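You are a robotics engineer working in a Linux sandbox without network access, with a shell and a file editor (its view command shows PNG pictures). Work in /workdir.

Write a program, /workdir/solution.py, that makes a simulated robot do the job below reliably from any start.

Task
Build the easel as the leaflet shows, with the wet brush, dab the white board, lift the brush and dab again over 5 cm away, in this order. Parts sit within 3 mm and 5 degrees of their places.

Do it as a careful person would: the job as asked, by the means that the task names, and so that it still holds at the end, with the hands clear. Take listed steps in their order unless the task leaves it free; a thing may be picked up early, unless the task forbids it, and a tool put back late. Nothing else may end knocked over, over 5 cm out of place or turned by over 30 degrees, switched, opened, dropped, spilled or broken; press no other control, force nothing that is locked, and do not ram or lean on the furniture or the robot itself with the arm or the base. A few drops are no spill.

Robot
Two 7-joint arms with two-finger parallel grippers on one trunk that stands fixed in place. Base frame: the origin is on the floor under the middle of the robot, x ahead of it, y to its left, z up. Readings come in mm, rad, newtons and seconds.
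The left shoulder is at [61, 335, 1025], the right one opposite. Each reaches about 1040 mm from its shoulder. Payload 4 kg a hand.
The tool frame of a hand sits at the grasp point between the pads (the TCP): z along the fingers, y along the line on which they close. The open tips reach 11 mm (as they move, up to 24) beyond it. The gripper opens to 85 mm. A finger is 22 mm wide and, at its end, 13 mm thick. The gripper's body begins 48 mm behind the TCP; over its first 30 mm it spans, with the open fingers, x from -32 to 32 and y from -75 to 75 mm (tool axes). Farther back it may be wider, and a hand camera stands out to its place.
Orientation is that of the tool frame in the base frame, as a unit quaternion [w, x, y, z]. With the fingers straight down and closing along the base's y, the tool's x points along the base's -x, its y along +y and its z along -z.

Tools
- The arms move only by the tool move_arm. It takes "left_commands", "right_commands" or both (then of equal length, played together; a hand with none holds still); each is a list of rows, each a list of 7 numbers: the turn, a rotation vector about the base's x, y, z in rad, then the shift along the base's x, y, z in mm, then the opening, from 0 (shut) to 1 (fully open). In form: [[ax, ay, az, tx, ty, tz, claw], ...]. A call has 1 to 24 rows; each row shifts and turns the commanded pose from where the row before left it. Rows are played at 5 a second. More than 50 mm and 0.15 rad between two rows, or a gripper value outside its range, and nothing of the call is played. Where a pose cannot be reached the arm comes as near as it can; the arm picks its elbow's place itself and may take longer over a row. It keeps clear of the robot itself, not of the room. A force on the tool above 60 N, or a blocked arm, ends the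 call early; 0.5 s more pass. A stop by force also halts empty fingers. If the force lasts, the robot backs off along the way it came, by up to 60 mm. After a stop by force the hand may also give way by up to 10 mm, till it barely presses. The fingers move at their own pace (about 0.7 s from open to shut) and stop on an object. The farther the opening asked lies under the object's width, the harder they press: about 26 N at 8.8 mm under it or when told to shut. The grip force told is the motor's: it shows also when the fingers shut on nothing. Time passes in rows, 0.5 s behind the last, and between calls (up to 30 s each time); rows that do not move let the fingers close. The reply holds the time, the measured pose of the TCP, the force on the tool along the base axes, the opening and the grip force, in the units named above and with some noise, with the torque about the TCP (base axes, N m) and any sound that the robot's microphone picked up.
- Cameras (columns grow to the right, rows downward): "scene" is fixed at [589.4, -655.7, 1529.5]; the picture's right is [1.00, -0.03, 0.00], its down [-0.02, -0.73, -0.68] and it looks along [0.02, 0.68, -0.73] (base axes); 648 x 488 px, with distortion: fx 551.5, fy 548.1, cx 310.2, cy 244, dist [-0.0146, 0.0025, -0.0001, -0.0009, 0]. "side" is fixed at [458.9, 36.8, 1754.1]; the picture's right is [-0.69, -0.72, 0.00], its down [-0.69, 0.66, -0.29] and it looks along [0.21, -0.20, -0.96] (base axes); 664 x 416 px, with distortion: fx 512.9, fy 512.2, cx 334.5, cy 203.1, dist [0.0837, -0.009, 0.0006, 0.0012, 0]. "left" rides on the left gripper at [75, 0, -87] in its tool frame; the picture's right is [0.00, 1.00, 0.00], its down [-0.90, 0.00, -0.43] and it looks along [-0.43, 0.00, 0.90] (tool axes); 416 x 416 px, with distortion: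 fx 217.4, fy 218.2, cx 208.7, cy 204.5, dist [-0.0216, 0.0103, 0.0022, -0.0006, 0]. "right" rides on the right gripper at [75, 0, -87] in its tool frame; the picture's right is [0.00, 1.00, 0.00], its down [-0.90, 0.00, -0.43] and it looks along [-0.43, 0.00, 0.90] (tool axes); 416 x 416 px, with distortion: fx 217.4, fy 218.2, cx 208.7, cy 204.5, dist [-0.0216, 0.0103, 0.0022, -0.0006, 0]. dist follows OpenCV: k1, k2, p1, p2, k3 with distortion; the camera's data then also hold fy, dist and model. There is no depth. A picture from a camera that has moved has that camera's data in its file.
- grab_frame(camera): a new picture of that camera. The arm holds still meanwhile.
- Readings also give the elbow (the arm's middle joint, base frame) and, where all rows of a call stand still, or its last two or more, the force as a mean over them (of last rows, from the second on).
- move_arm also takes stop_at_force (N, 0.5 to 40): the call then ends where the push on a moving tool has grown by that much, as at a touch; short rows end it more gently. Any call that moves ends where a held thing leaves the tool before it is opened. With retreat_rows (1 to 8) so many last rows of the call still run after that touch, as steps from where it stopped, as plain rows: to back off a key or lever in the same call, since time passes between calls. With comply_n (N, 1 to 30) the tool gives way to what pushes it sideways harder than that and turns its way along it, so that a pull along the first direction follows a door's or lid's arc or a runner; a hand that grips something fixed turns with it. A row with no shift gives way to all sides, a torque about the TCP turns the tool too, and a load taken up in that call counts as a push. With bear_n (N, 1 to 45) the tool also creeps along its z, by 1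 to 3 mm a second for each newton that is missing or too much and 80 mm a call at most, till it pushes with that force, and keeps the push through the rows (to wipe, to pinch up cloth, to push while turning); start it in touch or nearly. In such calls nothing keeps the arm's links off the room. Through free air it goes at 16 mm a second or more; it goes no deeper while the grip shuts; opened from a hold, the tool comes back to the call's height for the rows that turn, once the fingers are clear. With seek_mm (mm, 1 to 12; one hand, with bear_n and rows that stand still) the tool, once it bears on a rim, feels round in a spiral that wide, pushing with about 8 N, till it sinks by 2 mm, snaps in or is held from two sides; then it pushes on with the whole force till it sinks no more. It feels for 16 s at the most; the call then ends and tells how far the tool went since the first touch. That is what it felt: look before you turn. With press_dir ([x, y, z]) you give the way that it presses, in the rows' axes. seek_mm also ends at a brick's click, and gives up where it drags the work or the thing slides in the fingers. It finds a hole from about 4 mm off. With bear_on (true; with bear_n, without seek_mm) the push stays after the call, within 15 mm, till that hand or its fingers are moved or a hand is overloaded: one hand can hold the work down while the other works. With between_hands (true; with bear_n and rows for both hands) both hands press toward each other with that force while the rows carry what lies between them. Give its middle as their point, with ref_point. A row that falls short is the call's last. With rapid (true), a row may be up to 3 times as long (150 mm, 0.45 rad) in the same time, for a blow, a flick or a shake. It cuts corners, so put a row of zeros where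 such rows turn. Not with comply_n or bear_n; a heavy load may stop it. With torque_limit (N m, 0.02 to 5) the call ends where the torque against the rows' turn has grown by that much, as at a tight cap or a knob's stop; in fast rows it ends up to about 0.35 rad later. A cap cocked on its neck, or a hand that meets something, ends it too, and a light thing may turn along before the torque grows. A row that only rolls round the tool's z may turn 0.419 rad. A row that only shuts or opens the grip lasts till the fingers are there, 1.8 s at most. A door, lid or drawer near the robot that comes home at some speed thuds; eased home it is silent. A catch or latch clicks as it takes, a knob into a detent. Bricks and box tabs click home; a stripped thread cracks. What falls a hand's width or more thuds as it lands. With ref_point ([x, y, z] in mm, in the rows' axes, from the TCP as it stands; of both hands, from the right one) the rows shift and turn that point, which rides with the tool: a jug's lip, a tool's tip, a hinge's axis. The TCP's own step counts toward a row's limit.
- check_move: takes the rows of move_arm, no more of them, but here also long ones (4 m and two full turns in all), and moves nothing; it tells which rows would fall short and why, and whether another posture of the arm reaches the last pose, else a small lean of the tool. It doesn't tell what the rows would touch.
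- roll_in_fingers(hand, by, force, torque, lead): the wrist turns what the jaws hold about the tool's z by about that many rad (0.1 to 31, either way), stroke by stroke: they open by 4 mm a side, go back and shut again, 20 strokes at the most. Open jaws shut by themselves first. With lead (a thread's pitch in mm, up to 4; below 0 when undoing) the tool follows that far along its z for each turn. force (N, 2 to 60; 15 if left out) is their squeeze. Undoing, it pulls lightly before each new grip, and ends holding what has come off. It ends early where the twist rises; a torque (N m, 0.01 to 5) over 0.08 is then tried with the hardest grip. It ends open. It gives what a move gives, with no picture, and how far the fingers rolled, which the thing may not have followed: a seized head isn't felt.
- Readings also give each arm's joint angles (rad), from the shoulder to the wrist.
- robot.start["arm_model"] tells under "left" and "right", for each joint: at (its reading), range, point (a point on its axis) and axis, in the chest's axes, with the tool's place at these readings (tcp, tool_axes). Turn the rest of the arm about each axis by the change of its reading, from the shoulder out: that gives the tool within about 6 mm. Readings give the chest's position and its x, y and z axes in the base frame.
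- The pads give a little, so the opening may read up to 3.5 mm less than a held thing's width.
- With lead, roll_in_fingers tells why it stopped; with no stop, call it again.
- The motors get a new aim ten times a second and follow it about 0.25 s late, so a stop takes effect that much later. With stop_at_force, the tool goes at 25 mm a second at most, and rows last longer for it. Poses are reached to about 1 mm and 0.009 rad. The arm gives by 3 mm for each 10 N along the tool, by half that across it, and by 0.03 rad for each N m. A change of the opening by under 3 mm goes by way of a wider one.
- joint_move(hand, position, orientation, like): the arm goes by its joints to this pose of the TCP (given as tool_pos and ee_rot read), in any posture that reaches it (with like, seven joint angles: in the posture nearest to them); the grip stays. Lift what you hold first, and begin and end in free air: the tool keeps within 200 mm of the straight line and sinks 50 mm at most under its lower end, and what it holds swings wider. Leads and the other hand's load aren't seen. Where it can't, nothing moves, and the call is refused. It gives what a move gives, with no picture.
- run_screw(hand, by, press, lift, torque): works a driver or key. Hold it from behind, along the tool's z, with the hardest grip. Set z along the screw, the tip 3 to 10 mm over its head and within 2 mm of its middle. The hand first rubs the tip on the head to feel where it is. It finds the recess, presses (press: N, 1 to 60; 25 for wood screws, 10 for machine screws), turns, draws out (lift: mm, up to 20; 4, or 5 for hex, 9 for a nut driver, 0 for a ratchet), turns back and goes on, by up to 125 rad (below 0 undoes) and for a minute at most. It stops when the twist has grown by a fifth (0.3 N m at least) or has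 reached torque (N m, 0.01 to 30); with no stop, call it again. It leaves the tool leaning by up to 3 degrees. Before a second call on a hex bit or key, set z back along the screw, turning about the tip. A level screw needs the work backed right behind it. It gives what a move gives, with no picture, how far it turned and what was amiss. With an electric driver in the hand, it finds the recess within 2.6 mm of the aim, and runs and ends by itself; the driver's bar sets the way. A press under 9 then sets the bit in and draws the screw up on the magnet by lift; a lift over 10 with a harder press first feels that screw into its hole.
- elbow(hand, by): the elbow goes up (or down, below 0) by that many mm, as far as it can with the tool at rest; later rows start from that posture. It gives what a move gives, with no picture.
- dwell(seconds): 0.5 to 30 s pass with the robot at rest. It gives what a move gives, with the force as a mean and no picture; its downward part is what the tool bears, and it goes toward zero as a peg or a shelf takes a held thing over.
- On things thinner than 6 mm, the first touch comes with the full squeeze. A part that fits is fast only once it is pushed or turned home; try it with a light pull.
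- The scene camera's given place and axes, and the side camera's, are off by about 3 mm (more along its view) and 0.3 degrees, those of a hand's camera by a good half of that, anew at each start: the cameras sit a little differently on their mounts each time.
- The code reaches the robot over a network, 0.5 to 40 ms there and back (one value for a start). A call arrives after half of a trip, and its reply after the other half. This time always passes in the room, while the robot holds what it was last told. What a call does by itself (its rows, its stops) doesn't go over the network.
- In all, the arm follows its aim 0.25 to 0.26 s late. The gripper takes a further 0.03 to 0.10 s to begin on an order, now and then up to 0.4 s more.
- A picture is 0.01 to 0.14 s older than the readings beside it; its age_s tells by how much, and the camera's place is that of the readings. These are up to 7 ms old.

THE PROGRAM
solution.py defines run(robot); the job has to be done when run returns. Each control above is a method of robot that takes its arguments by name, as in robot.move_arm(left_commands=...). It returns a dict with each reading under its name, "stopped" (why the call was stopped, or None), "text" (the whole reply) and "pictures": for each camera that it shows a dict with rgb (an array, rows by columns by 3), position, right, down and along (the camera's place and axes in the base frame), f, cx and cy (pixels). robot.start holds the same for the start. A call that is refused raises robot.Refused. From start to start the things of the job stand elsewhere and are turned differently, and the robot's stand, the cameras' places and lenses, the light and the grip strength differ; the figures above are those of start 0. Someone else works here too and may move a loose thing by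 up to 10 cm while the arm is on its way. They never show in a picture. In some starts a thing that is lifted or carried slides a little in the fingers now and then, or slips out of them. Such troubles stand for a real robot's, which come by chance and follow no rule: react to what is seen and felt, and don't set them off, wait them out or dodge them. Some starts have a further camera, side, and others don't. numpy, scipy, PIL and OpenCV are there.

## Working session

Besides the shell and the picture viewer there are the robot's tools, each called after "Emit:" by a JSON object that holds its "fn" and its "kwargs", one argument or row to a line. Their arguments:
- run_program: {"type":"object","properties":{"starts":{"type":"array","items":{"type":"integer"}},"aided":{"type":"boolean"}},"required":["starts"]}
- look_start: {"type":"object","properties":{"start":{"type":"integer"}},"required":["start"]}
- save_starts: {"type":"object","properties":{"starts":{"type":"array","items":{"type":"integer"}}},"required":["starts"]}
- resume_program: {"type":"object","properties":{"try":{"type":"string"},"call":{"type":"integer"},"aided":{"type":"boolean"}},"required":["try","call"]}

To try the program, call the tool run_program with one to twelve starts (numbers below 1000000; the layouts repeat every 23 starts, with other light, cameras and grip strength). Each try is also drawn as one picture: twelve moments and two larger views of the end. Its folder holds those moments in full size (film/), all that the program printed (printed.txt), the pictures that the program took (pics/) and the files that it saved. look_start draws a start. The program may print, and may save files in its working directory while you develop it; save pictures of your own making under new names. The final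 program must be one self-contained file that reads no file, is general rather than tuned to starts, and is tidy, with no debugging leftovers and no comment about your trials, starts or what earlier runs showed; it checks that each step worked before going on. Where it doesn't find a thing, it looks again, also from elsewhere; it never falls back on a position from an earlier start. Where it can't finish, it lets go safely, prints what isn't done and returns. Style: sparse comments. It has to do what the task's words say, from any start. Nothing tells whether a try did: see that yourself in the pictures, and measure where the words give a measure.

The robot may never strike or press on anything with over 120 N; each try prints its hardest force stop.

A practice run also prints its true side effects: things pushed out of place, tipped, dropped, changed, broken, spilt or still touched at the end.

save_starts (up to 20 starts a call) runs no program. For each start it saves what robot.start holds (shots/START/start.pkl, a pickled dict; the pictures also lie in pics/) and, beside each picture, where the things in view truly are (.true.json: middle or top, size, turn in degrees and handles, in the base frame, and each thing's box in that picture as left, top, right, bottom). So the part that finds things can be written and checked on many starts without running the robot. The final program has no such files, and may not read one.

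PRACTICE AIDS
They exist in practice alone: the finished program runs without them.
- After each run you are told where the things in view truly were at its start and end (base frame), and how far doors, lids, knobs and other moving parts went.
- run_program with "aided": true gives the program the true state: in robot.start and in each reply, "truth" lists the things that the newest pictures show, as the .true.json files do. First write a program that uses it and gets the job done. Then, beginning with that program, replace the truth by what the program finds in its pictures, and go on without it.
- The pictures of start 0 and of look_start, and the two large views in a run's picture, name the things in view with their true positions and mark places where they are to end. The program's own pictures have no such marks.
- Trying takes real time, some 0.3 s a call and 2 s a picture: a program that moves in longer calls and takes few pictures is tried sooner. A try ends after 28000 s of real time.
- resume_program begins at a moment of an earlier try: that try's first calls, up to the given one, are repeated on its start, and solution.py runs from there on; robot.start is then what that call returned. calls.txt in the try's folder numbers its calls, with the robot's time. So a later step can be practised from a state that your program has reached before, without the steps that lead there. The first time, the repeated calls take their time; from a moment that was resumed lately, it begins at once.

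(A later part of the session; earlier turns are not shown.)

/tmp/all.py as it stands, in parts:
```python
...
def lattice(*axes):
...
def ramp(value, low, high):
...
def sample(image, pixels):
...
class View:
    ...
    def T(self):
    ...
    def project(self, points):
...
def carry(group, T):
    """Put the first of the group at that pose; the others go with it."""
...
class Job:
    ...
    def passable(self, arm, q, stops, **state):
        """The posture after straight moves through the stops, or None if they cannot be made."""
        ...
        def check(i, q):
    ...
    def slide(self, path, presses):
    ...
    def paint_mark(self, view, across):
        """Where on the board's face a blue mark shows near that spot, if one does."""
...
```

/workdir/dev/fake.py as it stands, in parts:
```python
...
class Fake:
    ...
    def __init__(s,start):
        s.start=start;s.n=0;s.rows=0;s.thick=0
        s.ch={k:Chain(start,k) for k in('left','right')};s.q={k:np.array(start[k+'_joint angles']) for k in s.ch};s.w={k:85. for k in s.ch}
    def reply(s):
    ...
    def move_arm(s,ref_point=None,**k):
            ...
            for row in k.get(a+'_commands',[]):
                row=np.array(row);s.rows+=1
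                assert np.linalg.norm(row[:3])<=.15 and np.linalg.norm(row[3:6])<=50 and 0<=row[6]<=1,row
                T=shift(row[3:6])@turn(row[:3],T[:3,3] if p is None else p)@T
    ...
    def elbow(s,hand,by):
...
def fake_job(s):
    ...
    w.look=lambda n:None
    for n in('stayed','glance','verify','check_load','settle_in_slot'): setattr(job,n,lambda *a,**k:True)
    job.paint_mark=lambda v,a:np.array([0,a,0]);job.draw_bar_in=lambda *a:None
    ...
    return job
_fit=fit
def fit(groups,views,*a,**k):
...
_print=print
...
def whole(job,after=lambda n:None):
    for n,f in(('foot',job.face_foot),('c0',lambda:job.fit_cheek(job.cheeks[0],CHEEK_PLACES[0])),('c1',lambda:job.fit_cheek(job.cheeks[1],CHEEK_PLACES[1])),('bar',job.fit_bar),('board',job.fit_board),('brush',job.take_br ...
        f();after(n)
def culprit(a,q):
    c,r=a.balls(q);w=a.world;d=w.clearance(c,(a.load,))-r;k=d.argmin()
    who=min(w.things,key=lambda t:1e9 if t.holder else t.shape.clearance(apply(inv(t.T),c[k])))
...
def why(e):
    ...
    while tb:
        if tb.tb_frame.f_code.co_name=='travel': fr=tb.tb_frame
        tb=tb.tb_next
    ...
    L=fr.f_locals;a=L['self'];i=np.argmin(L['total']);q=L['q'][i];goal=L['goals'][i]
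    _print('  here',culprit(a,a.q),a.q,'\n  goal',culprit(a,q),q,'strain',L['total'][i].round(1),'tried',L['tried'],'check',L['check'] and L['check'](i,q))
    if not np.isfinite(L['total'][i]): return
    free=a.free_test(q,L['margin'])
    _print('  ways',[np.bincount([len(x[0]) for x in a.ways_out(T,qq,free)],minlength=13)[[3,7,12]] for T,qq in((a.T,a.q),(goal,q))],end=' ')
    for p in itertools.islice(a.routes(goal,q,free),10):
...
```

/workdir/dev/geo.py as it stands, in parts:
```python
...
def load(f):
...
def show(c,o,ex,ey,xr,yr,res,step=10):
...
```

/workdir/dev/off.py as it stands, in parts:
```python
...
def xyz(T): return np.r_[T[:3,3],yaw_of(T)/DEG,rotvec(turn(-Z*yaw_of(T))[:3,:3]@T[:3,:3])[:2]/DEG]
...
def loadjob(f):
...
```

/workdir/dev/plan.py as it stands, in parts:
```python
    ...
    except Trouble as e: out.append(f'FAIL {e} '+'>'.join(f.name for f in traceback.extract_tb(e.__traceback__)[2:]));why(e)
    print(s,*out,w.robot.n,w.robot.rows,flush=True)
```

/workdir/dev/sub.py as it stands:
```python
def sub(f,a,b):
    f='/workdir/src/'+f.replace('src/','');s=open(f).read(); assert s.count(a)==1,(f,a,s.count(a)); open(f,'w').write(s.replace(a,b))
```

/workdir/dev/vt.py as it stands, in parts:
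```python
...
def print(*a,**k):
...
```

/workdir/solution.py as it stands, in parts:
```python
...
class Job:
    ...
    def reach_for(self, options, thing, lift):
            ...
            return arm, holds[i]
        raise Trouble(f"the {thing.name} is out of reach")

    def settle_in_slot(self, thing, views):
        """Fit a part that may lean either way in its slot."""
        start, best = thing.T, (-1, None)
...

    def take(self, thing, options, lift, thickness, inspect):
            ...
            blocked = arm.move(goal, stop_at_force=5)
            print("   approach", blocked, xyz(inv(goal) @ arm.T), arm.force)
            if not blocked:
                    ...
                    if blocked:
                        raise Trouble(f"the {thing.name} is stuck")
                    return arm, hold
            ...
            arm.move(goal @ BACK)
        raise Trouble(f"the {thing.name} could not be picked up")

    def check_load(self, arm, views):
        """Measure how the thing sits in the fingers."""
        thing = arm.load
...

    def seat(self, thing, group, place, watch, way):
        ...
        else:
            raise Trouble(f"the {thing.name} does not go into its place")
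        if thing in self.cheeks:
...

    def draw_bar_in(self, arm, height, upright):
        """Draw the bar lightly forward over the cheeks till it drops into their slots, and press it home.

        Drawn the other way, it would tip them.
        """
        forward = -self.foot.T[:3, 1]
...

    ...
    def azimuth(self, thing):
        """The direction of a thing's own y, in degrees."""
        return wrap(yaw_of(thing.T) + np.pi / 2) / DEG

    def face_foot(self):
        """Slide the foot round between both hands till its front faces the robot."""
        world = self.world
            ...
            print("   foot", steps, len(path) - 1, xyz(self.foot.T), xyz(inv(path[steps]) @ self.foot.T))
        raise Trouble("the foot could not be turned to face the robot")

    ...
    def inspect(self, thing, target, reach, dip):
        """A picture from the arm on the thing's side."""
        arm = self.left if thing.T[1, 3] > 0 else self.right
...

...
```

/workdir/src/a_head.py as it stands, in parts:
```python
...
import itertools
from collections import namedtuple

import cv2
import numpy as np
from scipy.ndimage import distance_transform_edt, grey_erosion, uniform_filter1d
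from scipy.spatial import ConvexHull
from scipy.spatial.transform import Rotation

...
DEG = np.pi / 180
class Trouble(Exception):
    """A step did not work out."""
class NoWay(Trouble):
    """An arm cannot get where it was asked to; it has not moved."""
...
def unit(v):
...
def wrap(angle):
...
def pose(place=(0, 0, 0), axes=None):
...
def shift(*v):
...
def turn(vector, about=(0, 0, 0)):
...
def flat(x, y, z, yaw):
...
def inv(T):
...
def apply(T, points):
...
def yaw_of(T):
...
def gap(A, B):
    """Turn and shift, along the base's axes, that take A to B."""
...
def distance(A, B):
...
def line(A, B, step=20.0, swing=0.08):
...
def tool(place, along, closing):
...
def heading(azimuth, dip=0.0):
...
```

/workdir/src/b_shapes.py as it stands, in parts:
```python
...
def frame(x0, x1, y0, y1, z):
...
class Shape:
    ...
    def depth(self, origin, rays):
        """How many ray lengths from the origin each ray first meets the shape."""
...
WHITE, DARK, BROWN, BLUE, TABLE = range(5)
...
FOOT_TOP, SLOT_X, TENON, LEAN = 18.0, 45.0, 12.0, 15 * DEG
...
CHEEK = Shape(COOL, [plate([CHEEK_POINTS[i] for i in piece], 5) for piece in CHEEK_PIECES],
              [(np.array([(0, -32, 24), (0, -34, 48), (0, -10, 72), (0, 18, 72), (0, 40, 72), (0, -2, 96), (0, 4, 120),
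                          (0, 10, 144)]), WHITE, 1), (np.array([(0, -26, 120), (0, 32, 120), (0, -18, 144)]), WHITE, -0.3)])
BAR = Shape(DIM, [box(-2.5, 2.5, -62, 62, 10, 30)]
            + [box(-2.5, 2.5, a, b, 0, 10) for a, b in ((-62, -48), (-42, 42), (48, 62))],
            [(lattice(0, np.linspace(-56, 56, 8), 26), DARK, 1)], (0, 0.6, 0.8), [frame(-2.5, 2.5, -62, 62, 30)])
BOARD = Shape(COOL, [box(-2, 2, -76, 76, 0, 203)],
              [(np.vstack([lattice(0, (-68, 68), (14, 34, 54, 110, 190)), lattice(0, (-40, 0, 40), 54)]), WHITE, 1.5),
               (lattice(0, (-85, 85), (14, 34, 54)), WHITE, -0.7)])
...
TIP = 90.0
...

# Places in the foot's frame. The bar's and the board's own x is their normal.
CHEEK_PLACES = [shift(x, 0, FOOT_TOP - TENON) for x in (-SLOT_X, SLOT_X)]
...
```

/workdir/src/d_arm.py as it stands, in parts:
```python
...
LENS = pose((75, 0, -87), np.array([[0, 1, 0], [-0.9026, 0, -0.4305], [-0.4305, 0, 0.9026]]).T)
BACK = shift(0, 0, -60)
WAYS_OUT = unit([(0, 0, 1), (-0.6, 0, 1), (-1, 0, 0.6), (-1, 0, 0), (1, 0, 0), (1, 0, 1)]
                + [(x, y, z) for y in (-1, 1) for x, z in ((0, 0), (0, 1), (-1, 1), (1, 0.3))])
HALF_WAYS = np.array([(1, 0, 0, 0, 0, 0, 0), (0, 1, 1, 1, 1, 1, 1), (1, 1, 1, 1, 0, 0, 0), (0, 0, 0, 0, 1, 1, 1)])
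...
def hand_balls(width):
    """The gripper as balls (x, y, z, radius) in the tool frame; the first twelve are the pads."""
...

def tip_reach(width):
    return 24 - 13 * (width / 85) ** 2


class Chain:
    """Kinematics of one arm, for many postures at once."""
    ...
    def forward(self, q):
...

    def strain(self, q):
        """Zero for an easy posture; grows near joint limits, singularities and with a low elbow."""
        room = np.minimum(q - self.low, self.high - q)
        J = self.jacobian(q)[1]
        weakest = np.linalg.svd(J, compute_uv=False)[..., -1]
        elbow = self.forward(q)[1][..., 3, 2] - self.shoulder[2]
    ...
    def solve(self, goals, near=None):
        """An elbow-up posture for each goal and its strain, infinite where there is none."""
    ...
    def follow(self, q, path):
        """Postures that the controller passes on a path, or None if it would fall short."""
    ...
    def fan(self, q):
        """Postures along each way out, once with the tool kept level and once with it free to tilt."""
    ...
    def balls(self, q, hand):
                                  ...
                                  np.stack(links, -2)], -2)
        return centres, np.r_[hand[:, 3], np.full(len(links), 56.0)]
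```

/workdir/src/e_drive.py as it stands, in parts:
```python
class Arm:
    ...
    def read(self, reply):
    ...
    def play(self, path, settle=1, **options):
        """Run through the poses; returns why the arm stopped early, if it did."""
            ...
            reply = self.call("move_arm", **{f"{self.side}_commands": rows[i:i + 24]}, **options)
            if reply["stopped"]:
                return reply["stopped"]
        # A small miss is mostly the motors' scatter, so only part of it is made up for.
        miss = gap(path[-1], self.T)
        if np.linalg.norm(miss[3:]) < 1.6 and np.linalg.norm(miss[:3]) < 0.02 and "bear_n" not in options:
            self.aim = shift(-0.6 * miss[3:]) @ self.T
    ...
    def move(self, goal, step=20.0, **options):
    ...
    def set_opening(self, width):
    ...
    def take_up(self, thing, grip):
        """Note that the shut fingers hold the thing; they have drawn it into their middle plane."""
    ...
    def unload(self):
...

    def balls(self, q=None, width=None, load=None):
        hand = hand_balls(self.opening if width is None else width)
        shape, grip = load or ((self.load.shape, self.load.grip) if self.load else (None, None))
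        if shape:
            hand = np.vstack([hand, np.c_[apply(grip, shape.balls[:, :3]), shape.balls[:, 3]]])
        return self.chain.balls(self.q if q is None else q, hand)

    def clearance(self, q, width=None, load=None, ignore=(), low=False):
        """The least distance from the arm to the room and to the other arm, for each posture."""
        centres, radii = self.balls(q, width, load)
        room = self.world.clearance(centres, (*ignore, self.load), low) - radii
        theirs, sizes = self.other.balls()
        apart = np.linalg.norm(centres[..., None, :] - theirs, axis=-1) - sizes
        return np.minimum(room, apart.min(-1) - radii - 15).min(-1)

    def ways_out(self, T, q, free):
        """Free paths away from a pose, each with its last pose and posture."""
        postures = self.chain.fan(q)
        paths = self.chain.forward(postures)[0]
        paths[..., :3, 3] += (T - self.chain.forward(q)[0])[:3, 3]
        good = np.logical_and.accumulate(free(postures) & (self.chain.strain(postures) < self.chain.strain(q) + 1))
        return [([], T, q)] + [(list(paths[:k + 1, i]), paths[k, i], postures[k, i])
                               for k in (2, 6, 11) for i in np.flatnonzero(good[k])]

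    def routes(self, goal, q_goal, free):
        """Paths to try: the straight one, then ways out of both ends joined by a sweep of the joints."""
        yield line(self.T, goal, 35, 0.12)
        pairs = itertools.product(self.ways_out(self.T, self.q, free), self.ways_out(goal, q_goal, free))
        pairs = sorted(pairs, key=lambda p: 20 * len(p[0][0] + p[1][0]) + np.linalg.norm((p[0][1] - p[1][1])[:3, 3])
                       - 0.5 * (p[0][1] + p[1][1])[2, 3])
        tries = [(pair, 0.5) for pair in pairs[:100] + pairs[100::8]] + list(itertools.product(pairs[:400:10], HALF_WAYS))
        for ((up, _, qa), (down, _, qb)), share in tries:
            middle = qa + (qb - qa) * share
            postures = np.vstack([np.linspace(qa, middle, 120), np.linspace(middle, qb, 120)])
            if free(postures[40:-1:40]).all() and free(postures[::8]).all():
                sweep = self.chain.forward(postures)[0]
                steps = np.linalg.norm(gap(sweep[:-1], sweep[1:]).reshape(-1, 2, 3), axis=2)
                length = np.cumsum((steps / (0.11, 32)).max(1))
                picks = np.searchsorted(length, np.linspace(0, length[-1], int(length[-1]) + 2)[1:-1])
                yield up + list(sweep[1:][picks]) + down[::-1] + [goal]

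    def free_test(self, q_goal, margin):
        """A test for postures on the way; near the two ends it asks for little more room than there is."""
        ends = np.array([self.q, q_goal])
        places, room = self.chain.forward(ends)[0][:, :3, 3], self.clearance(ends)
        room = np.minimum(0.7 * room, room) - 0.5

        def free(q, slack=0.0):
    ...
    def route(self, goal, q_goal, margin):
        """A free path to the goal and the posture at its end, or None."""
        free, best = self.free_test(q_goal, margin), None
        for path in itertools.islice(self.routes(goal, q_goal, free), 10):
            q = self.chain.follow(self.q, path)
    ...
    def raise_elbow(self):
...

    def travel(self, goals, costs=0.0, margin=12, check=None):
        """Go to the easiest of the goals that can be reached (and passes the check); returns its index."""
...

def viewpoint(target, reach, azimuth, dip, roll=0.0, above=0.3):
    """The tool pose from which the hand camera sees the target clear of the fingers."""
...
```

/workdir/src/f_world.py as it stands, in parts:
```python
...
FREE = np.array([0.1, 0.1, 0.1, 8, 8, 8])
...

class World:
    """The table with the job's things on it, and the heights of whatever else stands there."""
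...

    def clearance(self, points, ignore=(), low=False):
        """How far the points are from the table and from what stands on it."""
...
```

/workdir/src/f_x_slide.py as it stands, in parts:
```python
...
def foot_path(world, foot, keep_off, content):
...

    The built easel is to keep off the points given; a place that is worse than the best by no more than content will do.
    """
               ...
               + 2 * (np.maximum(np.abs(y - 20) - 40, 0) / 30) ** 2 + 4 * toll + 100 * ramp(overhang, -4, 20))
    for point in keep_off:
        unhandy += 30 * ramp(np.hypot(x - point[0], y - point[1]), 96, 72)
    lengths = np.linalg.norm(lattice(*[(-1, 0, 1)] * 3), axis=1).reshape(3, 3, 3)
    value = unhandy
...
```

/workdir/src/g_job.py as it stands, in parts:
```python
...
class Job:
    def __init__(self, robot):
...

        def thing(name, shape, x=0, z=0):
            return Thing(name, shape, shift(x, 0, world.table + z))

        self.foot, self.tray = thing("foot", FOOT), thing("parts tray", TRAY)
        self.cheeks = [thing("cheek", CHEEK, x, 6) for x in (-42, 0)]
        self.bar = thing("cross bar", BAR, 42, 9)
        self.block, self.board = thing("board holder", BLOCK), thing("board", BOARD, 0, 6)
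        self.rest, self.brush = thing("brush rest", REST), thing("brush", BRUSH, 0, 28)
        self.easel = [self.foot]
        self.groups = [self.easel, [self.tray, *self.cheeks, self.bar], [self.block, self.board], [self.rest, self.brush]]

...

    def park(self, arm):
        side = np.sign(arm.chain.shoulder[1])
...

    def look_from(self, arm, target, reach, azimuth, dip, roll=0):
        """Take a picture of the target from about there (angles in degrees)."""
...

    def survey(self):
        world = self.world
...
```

```bash
cd /workdir; cp -r src /tmp/src_032; cat > /tmp/e.py <<'EOF'
exec(open('/workdir/dev/sub.py').read())
import re
def between(f,a,b,new):
    f='/workdir/src/'+f;s=open(f).read();i=s.index(a);j=s.index(b,i) if b else len(s);open(f,'w').write(s[:i]+new+s[j:])
sub('d_arm.py','''    def strain(self, q):
        """Zero for an easy posture; grows near joint limits, singularities and with a low elbow."""
        room = np.minimum(q - self.low, self.high - q)
''','''    def room(self, q):
        return np.minimum(q - self.low, self.high - q)

    def strain(self, q):
        """Zero for an easy posture; grows near joint limits, singularities and with a low elbow."""
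        room = self.room(q)
''')
sub('d_arm.py','''            room = np.minimum(q - self.low, self.high - q)
            pull = -0.3 * q * (0, 0, 1, 0, 0.05, 0, 0) - np.sign(q - (self.low + self.high) / 2) * np.maximum(0, 0.4 - room) * 0.3
''','''            cramp = np.sign(q - (self.low + self.high) / 2) * np.maximum(0, 0.4 - self.room(q))
            pull = -0.3 * (q * (0, 0, 1, 0, 0.05, 0, 0) + cramp)
''')
sub('d_arm.py','''        room = np.minimum(q - self.low, self.high - q)
        cornered = (room < np.minimum(before - self.low, self.high - before)) & (room < 0.08)
''','''        cornered = self.room(q) < np.minimum(self.room(before) - 1e-3, 0.08)
''')
sub('d_arm.py','BACK = shift(0, 0, -60)\n','BACK = shift(0, 0, -60)\nTRUNK_FRONT, TRUNK_TOP = 130.0, 1100.0\n')
sub('e_drive.py','''            if reply["stopped"]:
                return reply["stopped"]
''','''            if reply["stopped"]:
                return reply["stopped"]
            if i + 24 < len(path) and distance(self.T, path[i + 23])[0] > 25:
                return None
''')
between('e_drive.py','    def clearance(self','    def free_test','''    def clearance(self, q, width=None, load=None, ignore=(), low=False):
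        """The least distance from the arm to the room, the trunk and the other arm, for each posture."""
        centres, radii = self.balls(q, width, load)
        room = self.world.clearance(centres, (*ignore, self.load), low)
        trunk = np.maximum(centres[..., 0] - TRUNK_FRONT, centres[..., 2] - TRUNK_TOP)
        room = np.minimum(room, np.where(radii < LINK, trunk, np.inf))
        theirs, sizes = self.other.balls()
        apart = (cdist(centres.reshape(-1, 3), theirs) - sizes).min(-1).reshape(room.shape)
        return (np.minimum(room, apart - 15) - radii).min(-1)

    def ways_out(self, T, q, free):
        """Free paths away from a pose, and the postures at their ends."""
        chain = self.chain
        postures = chain.fan(q)
        paths = chain.forward(postures)[0]
        paths[..., :3, 3] += (T - chain.forward(q)[0])[:3, 3]
        easy = (chain.strain(postures) < chain.strain(q) + 1) & (chain.room(postures) > np.minimum(chain.room(q) - 0.01, 0.15)).all(-1)
        good = np.logical_and.accumulate(free(postures) & easy)
        ends = [(k, i) for k in (1, 3, 6, 11) for i in np.flatnonzero(good[k])]
        return [[]] + [list(paths[:k + 1, i]) for k, i in ends], np.array([q] + [postures[end] for end in ends])

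    def effort(self, postures):
        """The length of each path in rows; carrying a thing high up or off the table counts more."""
        poses = self.chain.forward(postures)[0]
        rows = row_counts(poses) + np.abs(np.diff(postures, axis=-2)).max(-1) * 3
        if self.load:
            x, _, z = np.moveaxis((poses @ np.r_[apply(self.load.grip, self.load.shape.centre), 1])[..., :3], -1, 0)
            risk = 3 * ramp(self.world.edge - x, -50, 10) + ramp(z - self.world.table, 120, 400)
            rows *= 1 + (risk[..., 1:] + risk[..., :-1]) / 2
        return rows.sum(-1)

    def routes(self, goal, q_goal, free):
        """Paths to try, best first: the straight one, then ways out of both ends joined by a sweep of the joints."""
        yield line(self.T, goal, 35, 0.12)
        (ups, starts), (downs, ends) = self.ways_out(self.T, self.q, free), self.ways_out(goal, q_goal, free)
        pairs = lattice(np.arange(len(ups)), np.arange(len(downs))).astype(int)
        for shares, thinning in (([0.5], 1 + len(pairs) // 4000), (HALF_WAYS, 1 + len(pairs) // 500)):
            up, down = np.tile(pairs[::thinning], (len(shares), 1)).T
            qa, qb = starts[up], ends[down]
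            middle = qa + (qb - qa) * np.repeat(np.reshape(shares, (len(shares), -1)), len(qa) // len(shares), 0)
            knots = np.stack([0 * qa + self.q, qa, (qa + middle) / 2, middle, (middle + qb) / 2, qb, 0 * qb + q_goal], 1)
            order = np.argsort(self.effort(knots))
            for batch in np.array_split(order, 1 + len(order) // 50):
                for knot in (3, 2, 4):
                    batch = batch[free(knots[batch, knot])]
                for i in batch:
                    postures = np.vstack([np.linspace(qa[i], middle[i], 120), np.linspace(middle[i], qb[i], 120)])
                    if free(postures[::8]).all():
                        sweep = self.chain.forward(postures)[0]
                        length = np.cumsum(row_counts(sweep))
                        picks = np.searchsorted(length, np.linspace(0, length[-1], int(length[-1]) + 2)[1:-1])
                        yield ups[up[i]] + list(sweep[1:][picks]) + downs[down[i]][::-1] + [goal]

''')
sub('e_drive.py','itertools.islice(self.routes(goal, q_goal, free), 10)','itertools.islice(self.routes(goal, q_goal, free), 30)')
between('e_drive.py','    def travel(self','def viewpoint','''    def plan(self, goals, costs, margin, check):
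        q, strain = self.chain.solve(goals, self.q)
        total = strain + costs
        fine = (i for i in np.argsort(total)
                if total[i] < 50 and self.clearance(q[i]) >= margin and (not check or check(i, q[i])))
        for i in itertools.islice(fine, 8):
            found = self.route(goals[i], q[i], margin)
            if found and (not check or check(i, found[1])):
                return i, found[0]
        raise NoWay(f"the {self.side} arm finds no way")

    def travel(self, goals, costs=0.0, margin=12, check=None):
        """Go to the easiest of the goals that can be reached (and passes the check); returns its index."""
        costs = costs + np.zeros(len(goals))
        for _ in range(3):
            self.raise_elbow()
            i, path = self.plan(goals, costs, margin, check)
            if self.play(path) or (2 < distance(self.T, goals[i])[0] < 15 and self.move(goals[i], stop_at_force=10)):
                raise Trouble(f"the {self.side} arm met something on its way")
            if distance(self.T, goals[i])[0] < 6:
                return i
            costs[i] += 2
        raise Trouble(f"the {self.side} arm keeps falling short")


def row_counts(poses):
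    steps = gap(poses[..., :-1, :, :], poses[..., 1:, :, :])
    return np.maximum(np.linalg.norm(steps[..., :3], axis=-1) / 0.11, np.linalg.norm(steps[..., 3:], axis=-1) / 32)


''')
sub('d_arm.py','np.full(len(links), 56.0)','np.full(len(links), LINK)')
sub('d_arm.py','TRUNK_FRONT, TRUNK_TOP = 130.0, 1100.0','LINK, TRUNK_FRONT, TRUNK_TOP = 56.0, 130.0, 1100.0')
sub('a_head.py','from scipy.spatial.transform','from scipy.spatial.distance import cdist\nfrom scipy.spatial.transform')
between('g_job.py','    def park(self','    def look_from','''    def parking(self, arm):
        """Poses beside the work, and how much the arm would hide from the fixed cameras at each."""
        places = lattice((450, 360, 270), np.sign(arm.chain.shoulder[1]) * np.array([500, 430, 600]), (1060, 1130))
        poses = np.array([tool(place, -Z, -Y) for place in places])
        centres, radii = arm.balls(arm.chain.solve(poses)[0])
        hidden = np.zeros(len(poses))
        for name in self.world.fixed:
            eye = np.array(self.world.robot.start["pictures"][name]["position"])
            rays = unit(lattice((560, 700, 840), np.linspace(-280, 280, 5), self.world.table + 50) - eye)
            aside = np.linalg.norm(np.cross((centres - eye)[:, :, None], rays), axis=-1)
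            hidden += (aside < radii[:, None] + 10).any(1).mean(-1)
        return poses, 6 * hidden + np.linalg.norm(places - places[0], axis=1) / 300

    def park(self, arm):
        poses, costs = self.parks[arm]
        if np.linalg.norm(poses[:, :3, 3] - arm.T[:3, 3], axis=1)[costs < costs.min() + 0.5].min() > 5:
            arm.travel(poses, costs)

''')
sub('g_job.py','''        self.groups = [self.easel,''','''        self.parks = {arm: self.parking(arm) for arm in world.arms}
        self.groups = [self.easel,''')
EOF
python /tmp/e.py; cat > /tmp/t.py <<'EOF'
exec(open('/workdir/dev/fake.py').read())
for s in (0,3,7,8,12,13,14,18,28,30):
    st=pickle.load(open(f'/workdir/shots/{s}/start.pkl','rb'));job=Job(Fake(st));o=[]
    for a in job.world.arms:
        p,c=job.parks[a];job.park(a);i=np.linalg.norm(p[:,:3,3]-a.T[:3,3],axis=1).argmin();o+=[a.T[:3,3].round(),c[0].round(1),c[i].round(1)]
    print(s,*o)
job=loadjob('032_start8/state_end.pkl');w=job.world
a=job.right;t0=time.time()
i,p=a.plan([tool((450,-500,1060),-Z,-Y)],0,12,None);print(len(p),time.time()-t0);print(np.array(p)[::2,:3,3].T.round())
EOF
python /tmp/t.py
```

```text
0 [ 450.  500. 1061.] 0.0 0.0 [ 450. -500. 1060.] 0.0 0.0
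3 [ 450.  500. 1060.] 0.0 0.0 [ 450. -600. 1060.] 1.6 0.7
7 [ 450.  500. 1060.] 0.0 0.0 [ 450. -601. 1060.] 1.2 0.3
8 [ 451.  499. 1060.] 0.0 0.0 [ 270. -600. 1060.] 4.8 0.7
12 [ 450.  500. 1060.] 0.0 0.0 [ 270. -600. 1060.] 4.4 0.7
13 [ 450.  500. 1060.] 0.0 0.0 [ 450. -499. 1060.] 0.0 0.0
14 [ 450.  500. 1060.] 0.0 0.0 [ 450. -501. 1060.] 0.0 0.0
18 [ 450.  500. 1060.] 0.0 0.0 [ 270. -600. 1060.] 5.2 0.7
28 [ 450.  500. 1060.] 0.0 0.0 [ 360. -600. 1060.] 6.0 0.8
30 [ 450.  499. 1060.] 0.0 0.0 [ 449. -500. 1060.] 0.0 0.0
26 1.6981313228607178
[[ 457.  456.  472.  494.  503.  499.  487.  469.  451.  438.  433.  436.  445.]
 [ -60. -100. -148. -203. -264. -321. -369. -408. -437. -456. -468. -480. -493.]
 [ 893.  894.  904.  921.  935.  945.  952.  958.  964.  973.  987. 1011. 1042.]]
```

```bash
cd /workdir; cat >> dev/sub.py <<'EOF'
def between(f,a,b,new):
    f='/workdir/src/'+f;s=open(f).read();i=s.index(a);j=s.index(b,i) if b else len(s);open(f,'w').write(s[:i]+new+s[j:])
EOF
cat > /tmp/e.py <<'EOF'
exec(open('/workdir/dev/sub.py').read())
between('b_shapes.py','# Places in the foot',None,'''# Places in the foot's frame, and the brush's on its rest. The bar's and the board's own x is their normal.
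CHEEK_PLACES = [shift(x, 0, FOOT_TOP - TENON) for x in (SLOT_X, -SLOT_X)]
BAR_PLACES = [flat(0, 30.25, FOOT_TOP - TENON + 62, yaw) for yaw in (np.pi / 2, -np.pi / 2)]
BOARD_PLACE = shift(0, -27.85, FOOT_TOP - TENON + 43) @ turn(-X * LEAN) @ turn(Z * np.pi / 2)
BRUSH_PLACE = shift(Z * 28)
DAB_HEIGHT = 90.0


def dab_pose(across, off, azimuth, dip):
    """The brush in the foot's frame, with its tip that far off the board's face."""
    spot = apply(BOARD_PLACE, (-2 - off, across, DAB_HEIGHT))
    return shift(spot) @ turn(Z * azimuth * DEG) @ turn(-X * dip * DEG) @ shift(-Y * TIP)


# A hold: the thing's pose in the tool frame, the width between the pads, the opening to come with,
# how unwelcome it is, how far the closing fingers turn the thing where it stands, and how far
# the fingers go on beyond the pose, feeling for the table.
Hold = namedtuple("Hold", "grip span opening cost twist press", defaults=[0.0, 0.0])


def pinch(y, z, azimuth, dip, side):
    """A grip on the two faces of a plate, at that spot and pointing that way (degrees)."""
    return inv(tool((0, y, z), heading(azimuth * DEG, dip * DEG), side * X))


def pinches(shape, thickness):
    """Holds on a plate from all round."""
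    holds, pad = [], lattice((-7, 0, 7), 0, (8, 14, 20))
    for dip, aside in lattice(np.arange(0, 360, 20), np.linspace(-0.6, 0.6, 7) * shape.radius):
        along = heading(np.pi / 2, dip * DEG)
        spots = shape.centre + np.cross(X, along) * aside + along * np.arange(-shape.radius - 25, shape.radius, 4)[:, None]
        grips = [pinch(y, z, 90, dip, 1) for _, y, z in spots]
        firm = [grip for grip in grips if np.mean(shape.clearance(apply(inv(grip), pad)) < 0) > 0.7]
        holds += [Hold(turn(Z * roll) @ grip, thickness, thickness + 14, 3 + np.linalg.norm(apply(grip, shape.centre)) / 50)
                  for grip in firm[:1] for roll in (0, np.pi)]
    return holds


def rim_holds(spots, faces=(X, -X)):
    """Holds for a thing that lies flat, each across a width: (middle, closing direction, width, cost)."""
    return [Hold(shift(Z * (tip_reach(width) + 2)) @ turn(Y * lean * DEG) @ inv(tool(middle, face, side * np.array(closing))),
                 width, width + 14, cost + abs(lean) / 8, press=6)
            for middle, closing, width, cost in spots for face in faces for side in (1, -1) for lean in (0, 10, -10)]


def tip_reach(width):
    return 24 - 13 * (width / 85) ** 2


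def cheek_holds():
    return [Hold(shift(Z * 6) @ pinch((z - 102) / 4, z, 90, dip, side), 5, 14, abs(dip - 45) / 30 + (z - 74) / 30)
            for dip, z, side in lattice((62, 53, 44, 35), (74, 88), (1, -1))]


def bar_holds():
    return [Hold(pinch(way * off, 39, way * 90, dip, side), 5, 16, (90 - dip) / 40 + abs(off) / 40)
            for (dip, off), way, side in itertools.product(
                ((90, 0), (80, 0), (80, 12), (70, 12), (70, 22), (70, -15), (60, 22), (60, -15)), (1, -1), (1, -1))]


def board_holds():
    return [Hold(pinch(way * 79, z, -way * 90, dip, side), 4, min(85, 22 + 3.6 * twist),
                 (twist / 11) ** 2 + abs(z - 100) / 90 * (0.3 + twist / 10), way * twist * DEG)
            for (dip, z), twist, way, side in itertools.product(
                ((10, 110), (25, 100), (40, 100), (25, 150), (45, 160), (55, 195)), (0, 4, 8, 11, 14, 17, 20), (1, -1), (1, -1))]


def brush_holds():
    return [Hold(pinch(y, 7, 90, dip, side), 11, 30, abs(dip - 70) / 40 + (side > 0) + (y > 0))
            for dip, side, y in lattice((108, 90, 75, 60), (1, -1), (-8, 18))]


# How a thing is handled: its usual holds and those for when it has fallen, how far it is lifted out,
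# how deep it sinks into its place, where it may wait above, the force that ends the descent, how it is
# set off and tilted on the way in, the offsets to try if it catches, from where the other hand watches
# (degrees aside, dip, distance) and how far off it may be let go (degrees, then mm, in its own axes).
Way = namedtuple("Way", "holds other_holds lift depth hovers force entry misses watch slack")
UPRIGHT = heading(np.pi / 2, 12.5 * DEG)
CHEEK_WAY = Way(
    cheek_holds, lambda: pinches(CHEEK, 5) + rim_holds([((0, -0.2, 100), UPRIGHT, 18, 2), ((0, 4.3, 120), UPRIGHT, 16, 2.3),
                                                        ((0, 9.8, 145), UPRIGHT, 13.5, 2.6), ((0, 0, -1), Y, 48, 3)]),
    55, TENON, [(0, 0, 55), (0, 0, 40), (0, 0, 26)], 9, np.eye(4),
    [(1.4, 0), (-1.4, 0), (0, 1.4), (0, -1.4)], (55, 35, 220), (3.5, 9, 9, 3, 3, 3))
BAR_WAY = Way(
    bar_holds, lambda: pinches(BAR, 5) + rim_holds([((0, y, 15), Z, 30, 2) for y in (-28, 28)]),
    30, 20, [(0, 10, 58), (0, 2, 44), (0, 0, 32)], 3, shift(Y * 4) @ turn(X * 3 * DEG, BAR_PLACES[0][:3, 3] + Z * 10),
    [(1.2, 0), (-1.2, 0), (0, 1), (2.2, 0), (-2.2, 0)], (25, 35, 230), (3.5, 9, 9, 3, 3, 3))
BOARD_WAY = Way(
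    board_holds, lambda: pinches(BOARD, 4),
    60, 21, [(0, -14, 55), (0, -12, 40), (0, -6, 34)], 4, shift(-Y * 1.5),
    [(0, -1.5), (0, 1), (0, 0)], (5, 52, 300), (1.2, 9, 9, 4, 1.3, 3.5))
BRUSH_WAY = Way(
    brush_holds, lambda: rim_holds([((0, y, 0), X, 11, 1) for y in (-8, 18)], [-Z]),
    35, 8, [(0, 0, 35), (0, 0, 22)], 3, np.eye(4),
    [(1.5, 0), (-1.5, 0)], (50, 30, 260), (5, 90, 5, 4, 10, 4))


class Thing:
    """A shape at a pose; while an arm holds it, the grip is its pose in the tool frame."""

    def __init__(self, name, shape, T, way=None):
        self.name, self.shape, self.T, self.way = name, shape, T, way
        self.holder = self.grip = self.home = self.place = None
        self.matches = []

    def at(self, *point):
        return apply(self.T, np.ravel(point))

    def move(self, T):
        self.T = T
        if self.holder:
            self.grip = inv(self.holder.T) @ T
''')
sub('d_arm.py','''def tip_reach(width):
    return 24 - 13 * (width / 85) ** 2


''','')
sub('e_drive.py','''    def balls(self, q=None, width=None, load=None):
        hand = hand_balls(self.opening if width is None else width)
        shape, grip = load or ((self.load.shape, self.load.grip) if self.load else (None, None))
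        if shape:
            hand = np.vstack([hand, np.c_[apply(grip, shape.balls[:, :3]), shape.balls[:, 3]]])
''','''    def balls(self, q=None):
        hand = hand_balls(self.width if self.load else self.opening)
        if self.load:
            balls = self.load.shape.balls
            hand = np.vstack([hand, np.c_[apply(self.load.grip, balls[:, :3]), balls[:, 3]]])
''')
sub('e_drive.py','def clearance(self, q, width=None, load=None, ignore=(), low=False):','def clearance(self, q):')
sub('e_drive.py','''        centres, radii = self.balls(q, width, load)
        room = self.world.clearance(centres, (*ignore, self.load), low)
''','''        centres, radii = self.balls(q)
        room = self.world.clearance(centres)
''')
sub('e_drive.py','''    def ways_out(self''','''    def passable(self, q, stops, width, thing, at=None, ignore=()):
        """The posture after the bare hand has gone straight through the stops, or None if it cannot.

        The thing is taken to be at the pose given, or else out of the way.
        """
        for start, stop in zip(stops, stops[1:]):
            postures = None if q is None else self.chain.follow(q, line(start, stop, 10))
            if postures is None:
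                return None
            centres, radii = self.chain.balls(postures, hand_balls(width))
            room = self.world.clearance(centres, (thing, *ignore), low=True)
            if at is not None:
                room = np.minimum(room, thing.shape.clearance(apply(inv(at), centres)))
            q = postures[-1] if (room - radii).min() > 1 else None
        return q

    def serves(self, q, thing, grip, target):
        """Whether the arm, holding the thing so, can lower it to the target and then draw back."""
        put = target @ inv(grip)
        span = 16 if abs(grip[1, 0]) > 0.9 else 40
        return (self.passable(q, [put, put @ BACK], span, thing, target) is not None
                and self.passable(q, [put, shift(target[:3, 2] * 40) @ put], span - 11, thing) is not None)

    def ways_out(self''')
sub('f_world.py','''class World:''','''def fallen_poses(thing, views, world):
    """Poses, best first, at which a thing lying about would explain the shades that nothing else explains."""
    shape, random = thing.shape, np.random.default_rng(0)
    inside = random.uniform(shape.corners.min(0), shape.corners.max(0), (400, 3))
    probes = [(inside[shape.clearance(inside) < 0][:50], shape.probes[0][1], 2)] + shape.probes
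    points = np.vstack([points for points, _, _ in probes]) - shape.centre
    weights = np.vstack([np.tile(np.eye(5)[shade] * weight / len(points), (len(points), 1)) for points, shade, weight in probes])
    maps = [world.unexplained(view, thing) for view in views]

    def score(R, middles, blurred):
        placed = points @ np.swapaxes(R, 1, 2) + middles[:, None]
        floating = ((shape.corners - shape.centre) @ R[:, 2].T).min(0) + middles[:, 2] - world.table
        total = sum(np.einsum("pks,ks->p", sample(image, view.project(placed)), weights[:, :4]) for view, image in zip(views, blurred))
        return total / len(views) - np.maximum(floating / 100, -floating / 10)

    spots = lattice(np.arange(world.edge, 980, 6), np.arange(-520, 520, 6), world.table + np.array([3, 20, 40]))
    seen = sum(sample(image[..., probes[0][1]], view.project(spots).reshape(-1, 3, 2)).ravel() for view, image in zip(views, maps))
    odds = np.maximum(seen, 0.01) ** 4
    R = Rotation.random(8000, random_state=0).as_matrix()
    lying = Rotation.from_euler("yz", np.c_[random.choice([-1, 1], 4000) * np.pi / 2, random.uniform(0, 2 * np.pi, 4000)])
    R[::2] = lying.as_matrix()
    middles = random.choice(spots, len(R), p=odds / odds.sum()) - np.einsum("pij,pj->pi", R, random.choice(points[:50], len(R)))
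    middles[:, 2] = world.table - ((shape.corners - shape.centre) @ R[:, 2].T).min(0) + 18 * (random.random(len(R)) < 0.2)
    for blur, keep, rounds in ((4, 500, 25), (2, 200, 40), (1, 60, 60)):
        blurred = [cv2.GaussianBlur(image, (0, 0), blur) for image in maps]
        scores = score(R, middles, blurred)
        best = np.argsort(-scores)[:keep]
        R, middles, scores = R[best], middles[best], scores[best]
        for _ in range(rounds):
            steps = random.normal(size=(keep, 6)) * blur * random.random((keep, 1))
            trial = Rotation.from_rotvec(steps[:, :3] * 0.05).as_matrix() @ R, middles + steps[:, 3:] * 2
            gain = score(*trial, blurred) - scores
            better = gain > 0
            R[better], middles[better], scores[better] = trial[0][better], trial[1][better], (scores + gain)[better]
    found = []
    for i in np.argsort(-scores):
        T = pose(middles[i], R[i]) @ shift(-shape.centre)
        if all(np.abs(apply(T, shape.corners) - apply(other, shape.corners)).max() > 10 for other in found):
            found.append(T)
    return found[:8]


class World:''')
sub('f_world.py','''    def clearance(self, points, ignore=(), low=False):''','''    def unexplained(self, view, thing):
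        """For each pixel and shade, 1 if it shows that shade with no known cause, -1 if it shows bare table."""
        h, w = view.free.shape
        rays = view.rays(np.stack(np.meshgrid(np.arange(w), np.arange(h)), -1)).reshape(-1, 3)
        cells = self.cells()
        clutter = cells[cells[..., 2] - self.table < self.heights[..., None]]
        taken = np.zeros((h, w), np.uint8)
        for pixel, far in zip(view.project(clutter), np.linalg.norm(clutter - view.T[:3, 3], axis=1)):
            cv2.circle(taken, tuple(int(x) for x in pixel), int(CELL * view.K[0, 0] / far), 1, -1)
        shades = view.shades()
        known = np.repeat(taken[..., None], 4, -1)
        for other in self.things:
            if other is not thing:
                hit = np.isfinite(view.depth(rays, [other])).reshape(h, w)
                known[..., other.shape.probes[0][1]] |= cv2.dilate(np.uint8(hit), np.ones((5, 5)))
        return (shades[..., :4] * (1 - known) - shades[..., TABLE:]) * view.free[..., None]

    def clearance(self, points, ignore=(), low=False):''')
sub('f_x_slide.py','''    for point in keep_off:
        unhandy += 30 * ramp(np.hypot(x - point[0], y - point[1]), 96, 72)
''','''    for point, reach in keep_off:
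        unhandy += 30 * ramp(np.hypot(x - point[0], y - point[1]), reach, 0.75 * reach)
''')
sub('f_x_slide.py','keep off the points given;','keep off the points given, each by its own distance;\n   ')
sub('g_job.py','''        def thing(name, shape, x=0, z=0):
            return Thing(name, shape, shift(x, 0, world.table + z))
''','''        def thing(name, shape, x=0, z=0, way=None):
            return Thing(name, shape, shift(x, 0, world.table + z), way)
''')
sub('g_job.py','[thing("cheek", CHEEK, x, 6) for x in (-42, 0)]','[thing("cheek", CHEEK, x, 6, CHEEK_WAY) for x in (0, -42)]')
sub('g_job.py','BAR, 42, 9)','BAR, 42, 9, BAR_WAY)')
sub('g_job.py','BOARD, 0, 6)','BOARD, 0, 6, BOARD_WAY)')
sub('g_job.py','BRUSH, 0, 28)','BRUSH, 0, 28, BRUSH_WAY)')
sub('g_job.py','self.easel = [self.foot]\n','self.easel, self.marks = [self.foot], []\n')
EOF
python /tmp/e.py
cat > src/h_hands.py <<'EOF'

    def azimuth(self, thing):
        """The direction of a thing's own y, in degrees."""
        return wrap(yaw_of(thing.T) + np.pi / 2) / DEG

    def group_of(self, thing):
        return next((group for group in self.groups if thing in group), None)

    def inspect(self, thing):
        """A picture from the arm on the thing's side."""
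        if self.group_of(thing) is self.group_of(self.tray):
            self.left.opening = 85
            return [self.look_from(self.left, self.tray.at(-15, 0, 70), 250, self.azimuth(self.tray) - 40, 55)]
        middle = thing.at(thing.shape.centre)
        arm = self.left if middle[1] > 0 else self.right
        toward = middle - arm.chain.shoulder
        tall = middle[2] > self.world.table + 60
        view = self.look_from(arm, middle, 320 if tall else 280, np.arctan2(toward[1], toward[0]) / DEG, 45 if tall else 65)
        self.park(arm)
        return [view]

    def post(self, arm, thing, base):
        """Set the arm where it can watch the thing come to its place; the brush's rest needs no watcher."""
        if base is self.foot:
            aside, dip, reach = thing.way.watch
            spot = apply(base.T @ thing.place, (0, 70, 0) if thing is self.brush else 0.6 * thing.shape.centre + Z * 30)
            self.aim_camera(arm, spot, reach, self.azimuth(base) - aside * np.sign(arm.chain.shoulder[1]), dip)

    def both_views(self):
        return [self.world.look(arm.side) for arm in self.world.arms]

    def settle_in_slot(self, thing, views):
        """Fit a part that may lean either way in its slot."""
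        start, best = thing.T, (-1, None)
        for lean in (0, -0.08, 0.08):
            thing.T = start @ turn(Y * lean, Z * 6)
            best = max(best, (fit([[thing]], views, IN_SLOT, reaches=(4, 3, 2)), thing.T), key=lambda pair: pair[0])
            if best[0] > 0.8:
                break
        thing.T = best[1]
        print("   slot", thing.name, round(best[0], 2), xyz(inv(start) @ thing.T))

    def check_load(self, arm, views):
        """Measure how the thing sits in the fingers."""
        thing = arm.load
        start, best = thing.T, (-1, None)
        freedom = IN_HAND if abs(thing.grip[1, 0]) > 0.99 else FREE
        for sink, spin in sorted(itertools.product((0, 8, 17, 28), np.arange(-4, 5) * 0.12), key=lambda p: p[0] + 50 * abs(p[1])):
            thing.move(shift(-Z * sink) @ turn(arm.T[:3, 1] * spin, arm.T[:3, 3] + 14 * arm.T[:3, 2]) @ start)
            best = max(best, (fit([[thing]], views, freedom, reaches=(6, 4, 3, 2, 2)), thing.T), key=lambda pair: pair[0])
            if best[0] > 0.62:
                break
        thing.move(best[1])
        print("   load", thing.name, round(best[0], 2), xyz(inv(start) @ thing.T), np.array(thing.matches).ravel().round())

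    def locate(self, thing):
        """Find a part that has come loose: back in its slot, or wherever else it has ended up."""
        world, spot = self.world, thing.at(thing.shape.centre)
        print("   locate", thing.name, spot)
        if self.group_of(thing):
            self.group_of(thing).remove(thing)
        for arm in world.arms:
            arm.opening = arm.opening if arm.clearance(arm.q) < 30 else 85
            self.park(arm)
        views, (home, slot) = world.overview(), thing.home
        for reach, azimuths in ((420, (0, 55)), (300, (-10, 60)), (450, (25,)), (280, (20, 70))):
            spot = np.array([max(spot[0], world.edge + 60), spot[1], world.table + 20])
            for arm in world.arms:
                for azimuth in azimuths:
                    with suppress(NoWay):
                        views.append(self.look_from(arm, spot, reach, -np.sign(arm.chain.shoulder[1]) * azimuth, 60))
                arm.opening = 85
                self.park(arm)
            best = -np.inf, 0, thing.T
            for thing.T in [home[0].T @ slot, thing.T] + fallen_poses(thing, views[-8:], world):
                share = fit([[thing]], views, FREE, reaches=(5, 4, 3, 2, 2))
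                best = max(best, (np.sum(thing.matches, 0) @ (1, -0.4), share, thing.T), key=lambda entry: entry[0])
                print("     try", round(share, 2), np.sum(thing.matches, 0).round(), thing.at(thing.shape.centre), thing.T[:3, 0], thing.T[:3, 2])
            _, share, thing.T = best
            moved = np.linalg.norm((thing.at(thing.shape.centre) - spot)[:2])
            spot = thing.at(thing.shape.centre)
            if share > 0.5 and moved < 60:
                offset, angle = distance(thing.T, home[0].T @ slot)
                if offset < 5 and angle < 7 * DEG:
                    home.append(thing)
                return
        raise Trouble(f"the {thing.name} has fallen and was not found")

    # ------------------------------------------------------------ taking hold

    def reach_for(self, thing, holds, base, places):
        """Bring an open hand before the thing, for the easiest hold that also serves at one of the places, if any are given."""
        group = self.group_of(thing) or [thing]
        options = list(itertools.product(holds, places or [None]))
        picks = np.array([thing.T @ turn(Z * hold.twist) @ inv(hold.grip) for hold, _ in options])
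        puts = np.array([base.T @ place @ inv(hold.grip) for hold, place in options]) if places else picks
        lift = self.lift(thing)

        def check(i, q):
            hold, place = options[i]
            q = arm.passable(q, [picks[i] @ BACK, picks[i]], hold.opening, thing, thing.T)
            q = arm.passable(q, [picks[i], lift @ picks[i]], hold.span, thing, ignore=group[:1])
            return q is not None and (place is None or arm.serves(q_put[i], thing, hold.grip, base.T @ place))

        plans = []
        for arm in self.world.arms:
            q_put, strain = arm.chain.solve(puts)
            costs = [hold.cost for hold, _ in options] + strain + arm.chain.solve(picks)[1]
            plans += [(cost, arm, q_put, np.where(costs < cost + 1, costs, np.inf))
                      for cost in costs.min() + np.array([0, 1.5, 3, 8]) if np.isfinite(cost)]
        for _, arm, q_put, costs in sorted(plans, key=lambda plan: plan[0]):
            self.park(arm.other)
            arm.opening = max(hold.opening for (hold, _), cost in zip(options, costs) if np.isfinite(cost))
            with suppress(NoWay):
                i = arm.travel(picks @ BACK, costs, margin=8, check=check)
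                hold, thing.place = options[i]
                print("   hold", thing.name, arm.side, i, round(costs[i], 1), hold.twist / DEG, hold.span, arm.q)
                arm.set_opening(hold.opening)
                return arm, hold
        raise NoWay(f"the {thing.name} is out of reach")

    def lift(self, thing):
        return shift(thing.T[:3, 2] * thing.way.lift if self.group_of(thing) else Z * 45)

    def shut_on(self, arm, thing, hold):
        """Go in and shut the fingers on the thing; if that fails, come out again."""
        goal = thing.T @ turn(Z * hold.twist) @ inv(hold.grip)
        arm.move(goal @ BACK @ shift(Z * 15))
        blocked = arm.move(goal, stop_at_force=5)
        if hold.press and not blocked:
            arm.move(goal @ shift(Z * hold.press), step=1, stop_at_force=2)
        print("   approach", blocked, xyz(inv(goal) @ arm.T), arm.force)
        if not blocked:
            arm.set_opening(0)
            print("   width", arm.width, arm.force)
            if abs(arm.width - hold.span) < 2 + 0.1 * hold.span:
                return True
            arm.set_opening(hold.opening)
        arm.move(goal @ BACK)
        return False

    def still_there(self, thing, views):
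        group = self.group_of(thing)
        if group and not self.stayed(group, views):
            return False
        share = fit([[thing]], views, FREE / 4, reaches=(3, 2, 2))
        print("   there", thing.name, round(share, 2), np.sum(thing.matches, 0).round())
        if share < 0.3 and np.sum(thing.matches, 0)[1] > 40:
            self.locate(thing)
            return False
        return True

    def take(self, thing, base, places):
        """Pick the thing up from where it is."""
        self.glance()
        for _ in range(5):
            group = self.group_of(thing)
            thing.home = thing.home or (group, inv(group[0].T) @ thing.T)
            views = self.inspect(thing)
            if not self.still_there(thing, views):
                continue
            if thing is self.board:
                thing.T = min((thing.T @ turn(axis * np.pi, thing.shape.centre) for axis in (0 * X, X, Y, Z)),
                              key=lambda T: -T[2, 2] - T[0, 0])
            try:
                arm, hold = self.reach_for(thing, [hold for hold in thing.way.holds() if group is thing.home[0] or not hold.twist], base, places)
            except NoWay:
                arm, hold = self.reach_for(thing, thing.way.other_holds(), base, None)
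            if thing.place is not None:
                with suppress(NoWay):
                    self.post(arm.other, thing, base)
            views.append(self.world.look(arm.side))
            if self.still_there(thing, views[-1:]):
                fit([[thing]], views, FREE / 4, reaches=(3, 2, 2))
                if self.shut_on(arm, thing, hold):
                    break
        else:
            raise Trouble(f"the {thing.name} could not be picked up")
        lift = self.lift(thing)
        if group:
            carry(group, thing.T @ turn(Z * hold.twist) @ inv(thing.T) @ group[0].T)
            group.remove(thing)
        arm.take_up(thing, hold.grip)
        blocked = arm.move(lift @ arm.aim, stop_at_force=15)
        print("   lifted", blocked, arm.width, arm.force)
        if blocked:
            self.let_go(arm)
            self.locate(thing)
            raise Trouble(f"the {thing.name} is stuck")

    def hand_over(self, thing, base, places):
        """Pass the thing to the other hand, in a hold that serves at its place if there is one."""
        world, giver, taker = self.world, thing.holder, thing.holder.other
        theirs = hand_balls(giver.width + 12)

        def has_room(hold):
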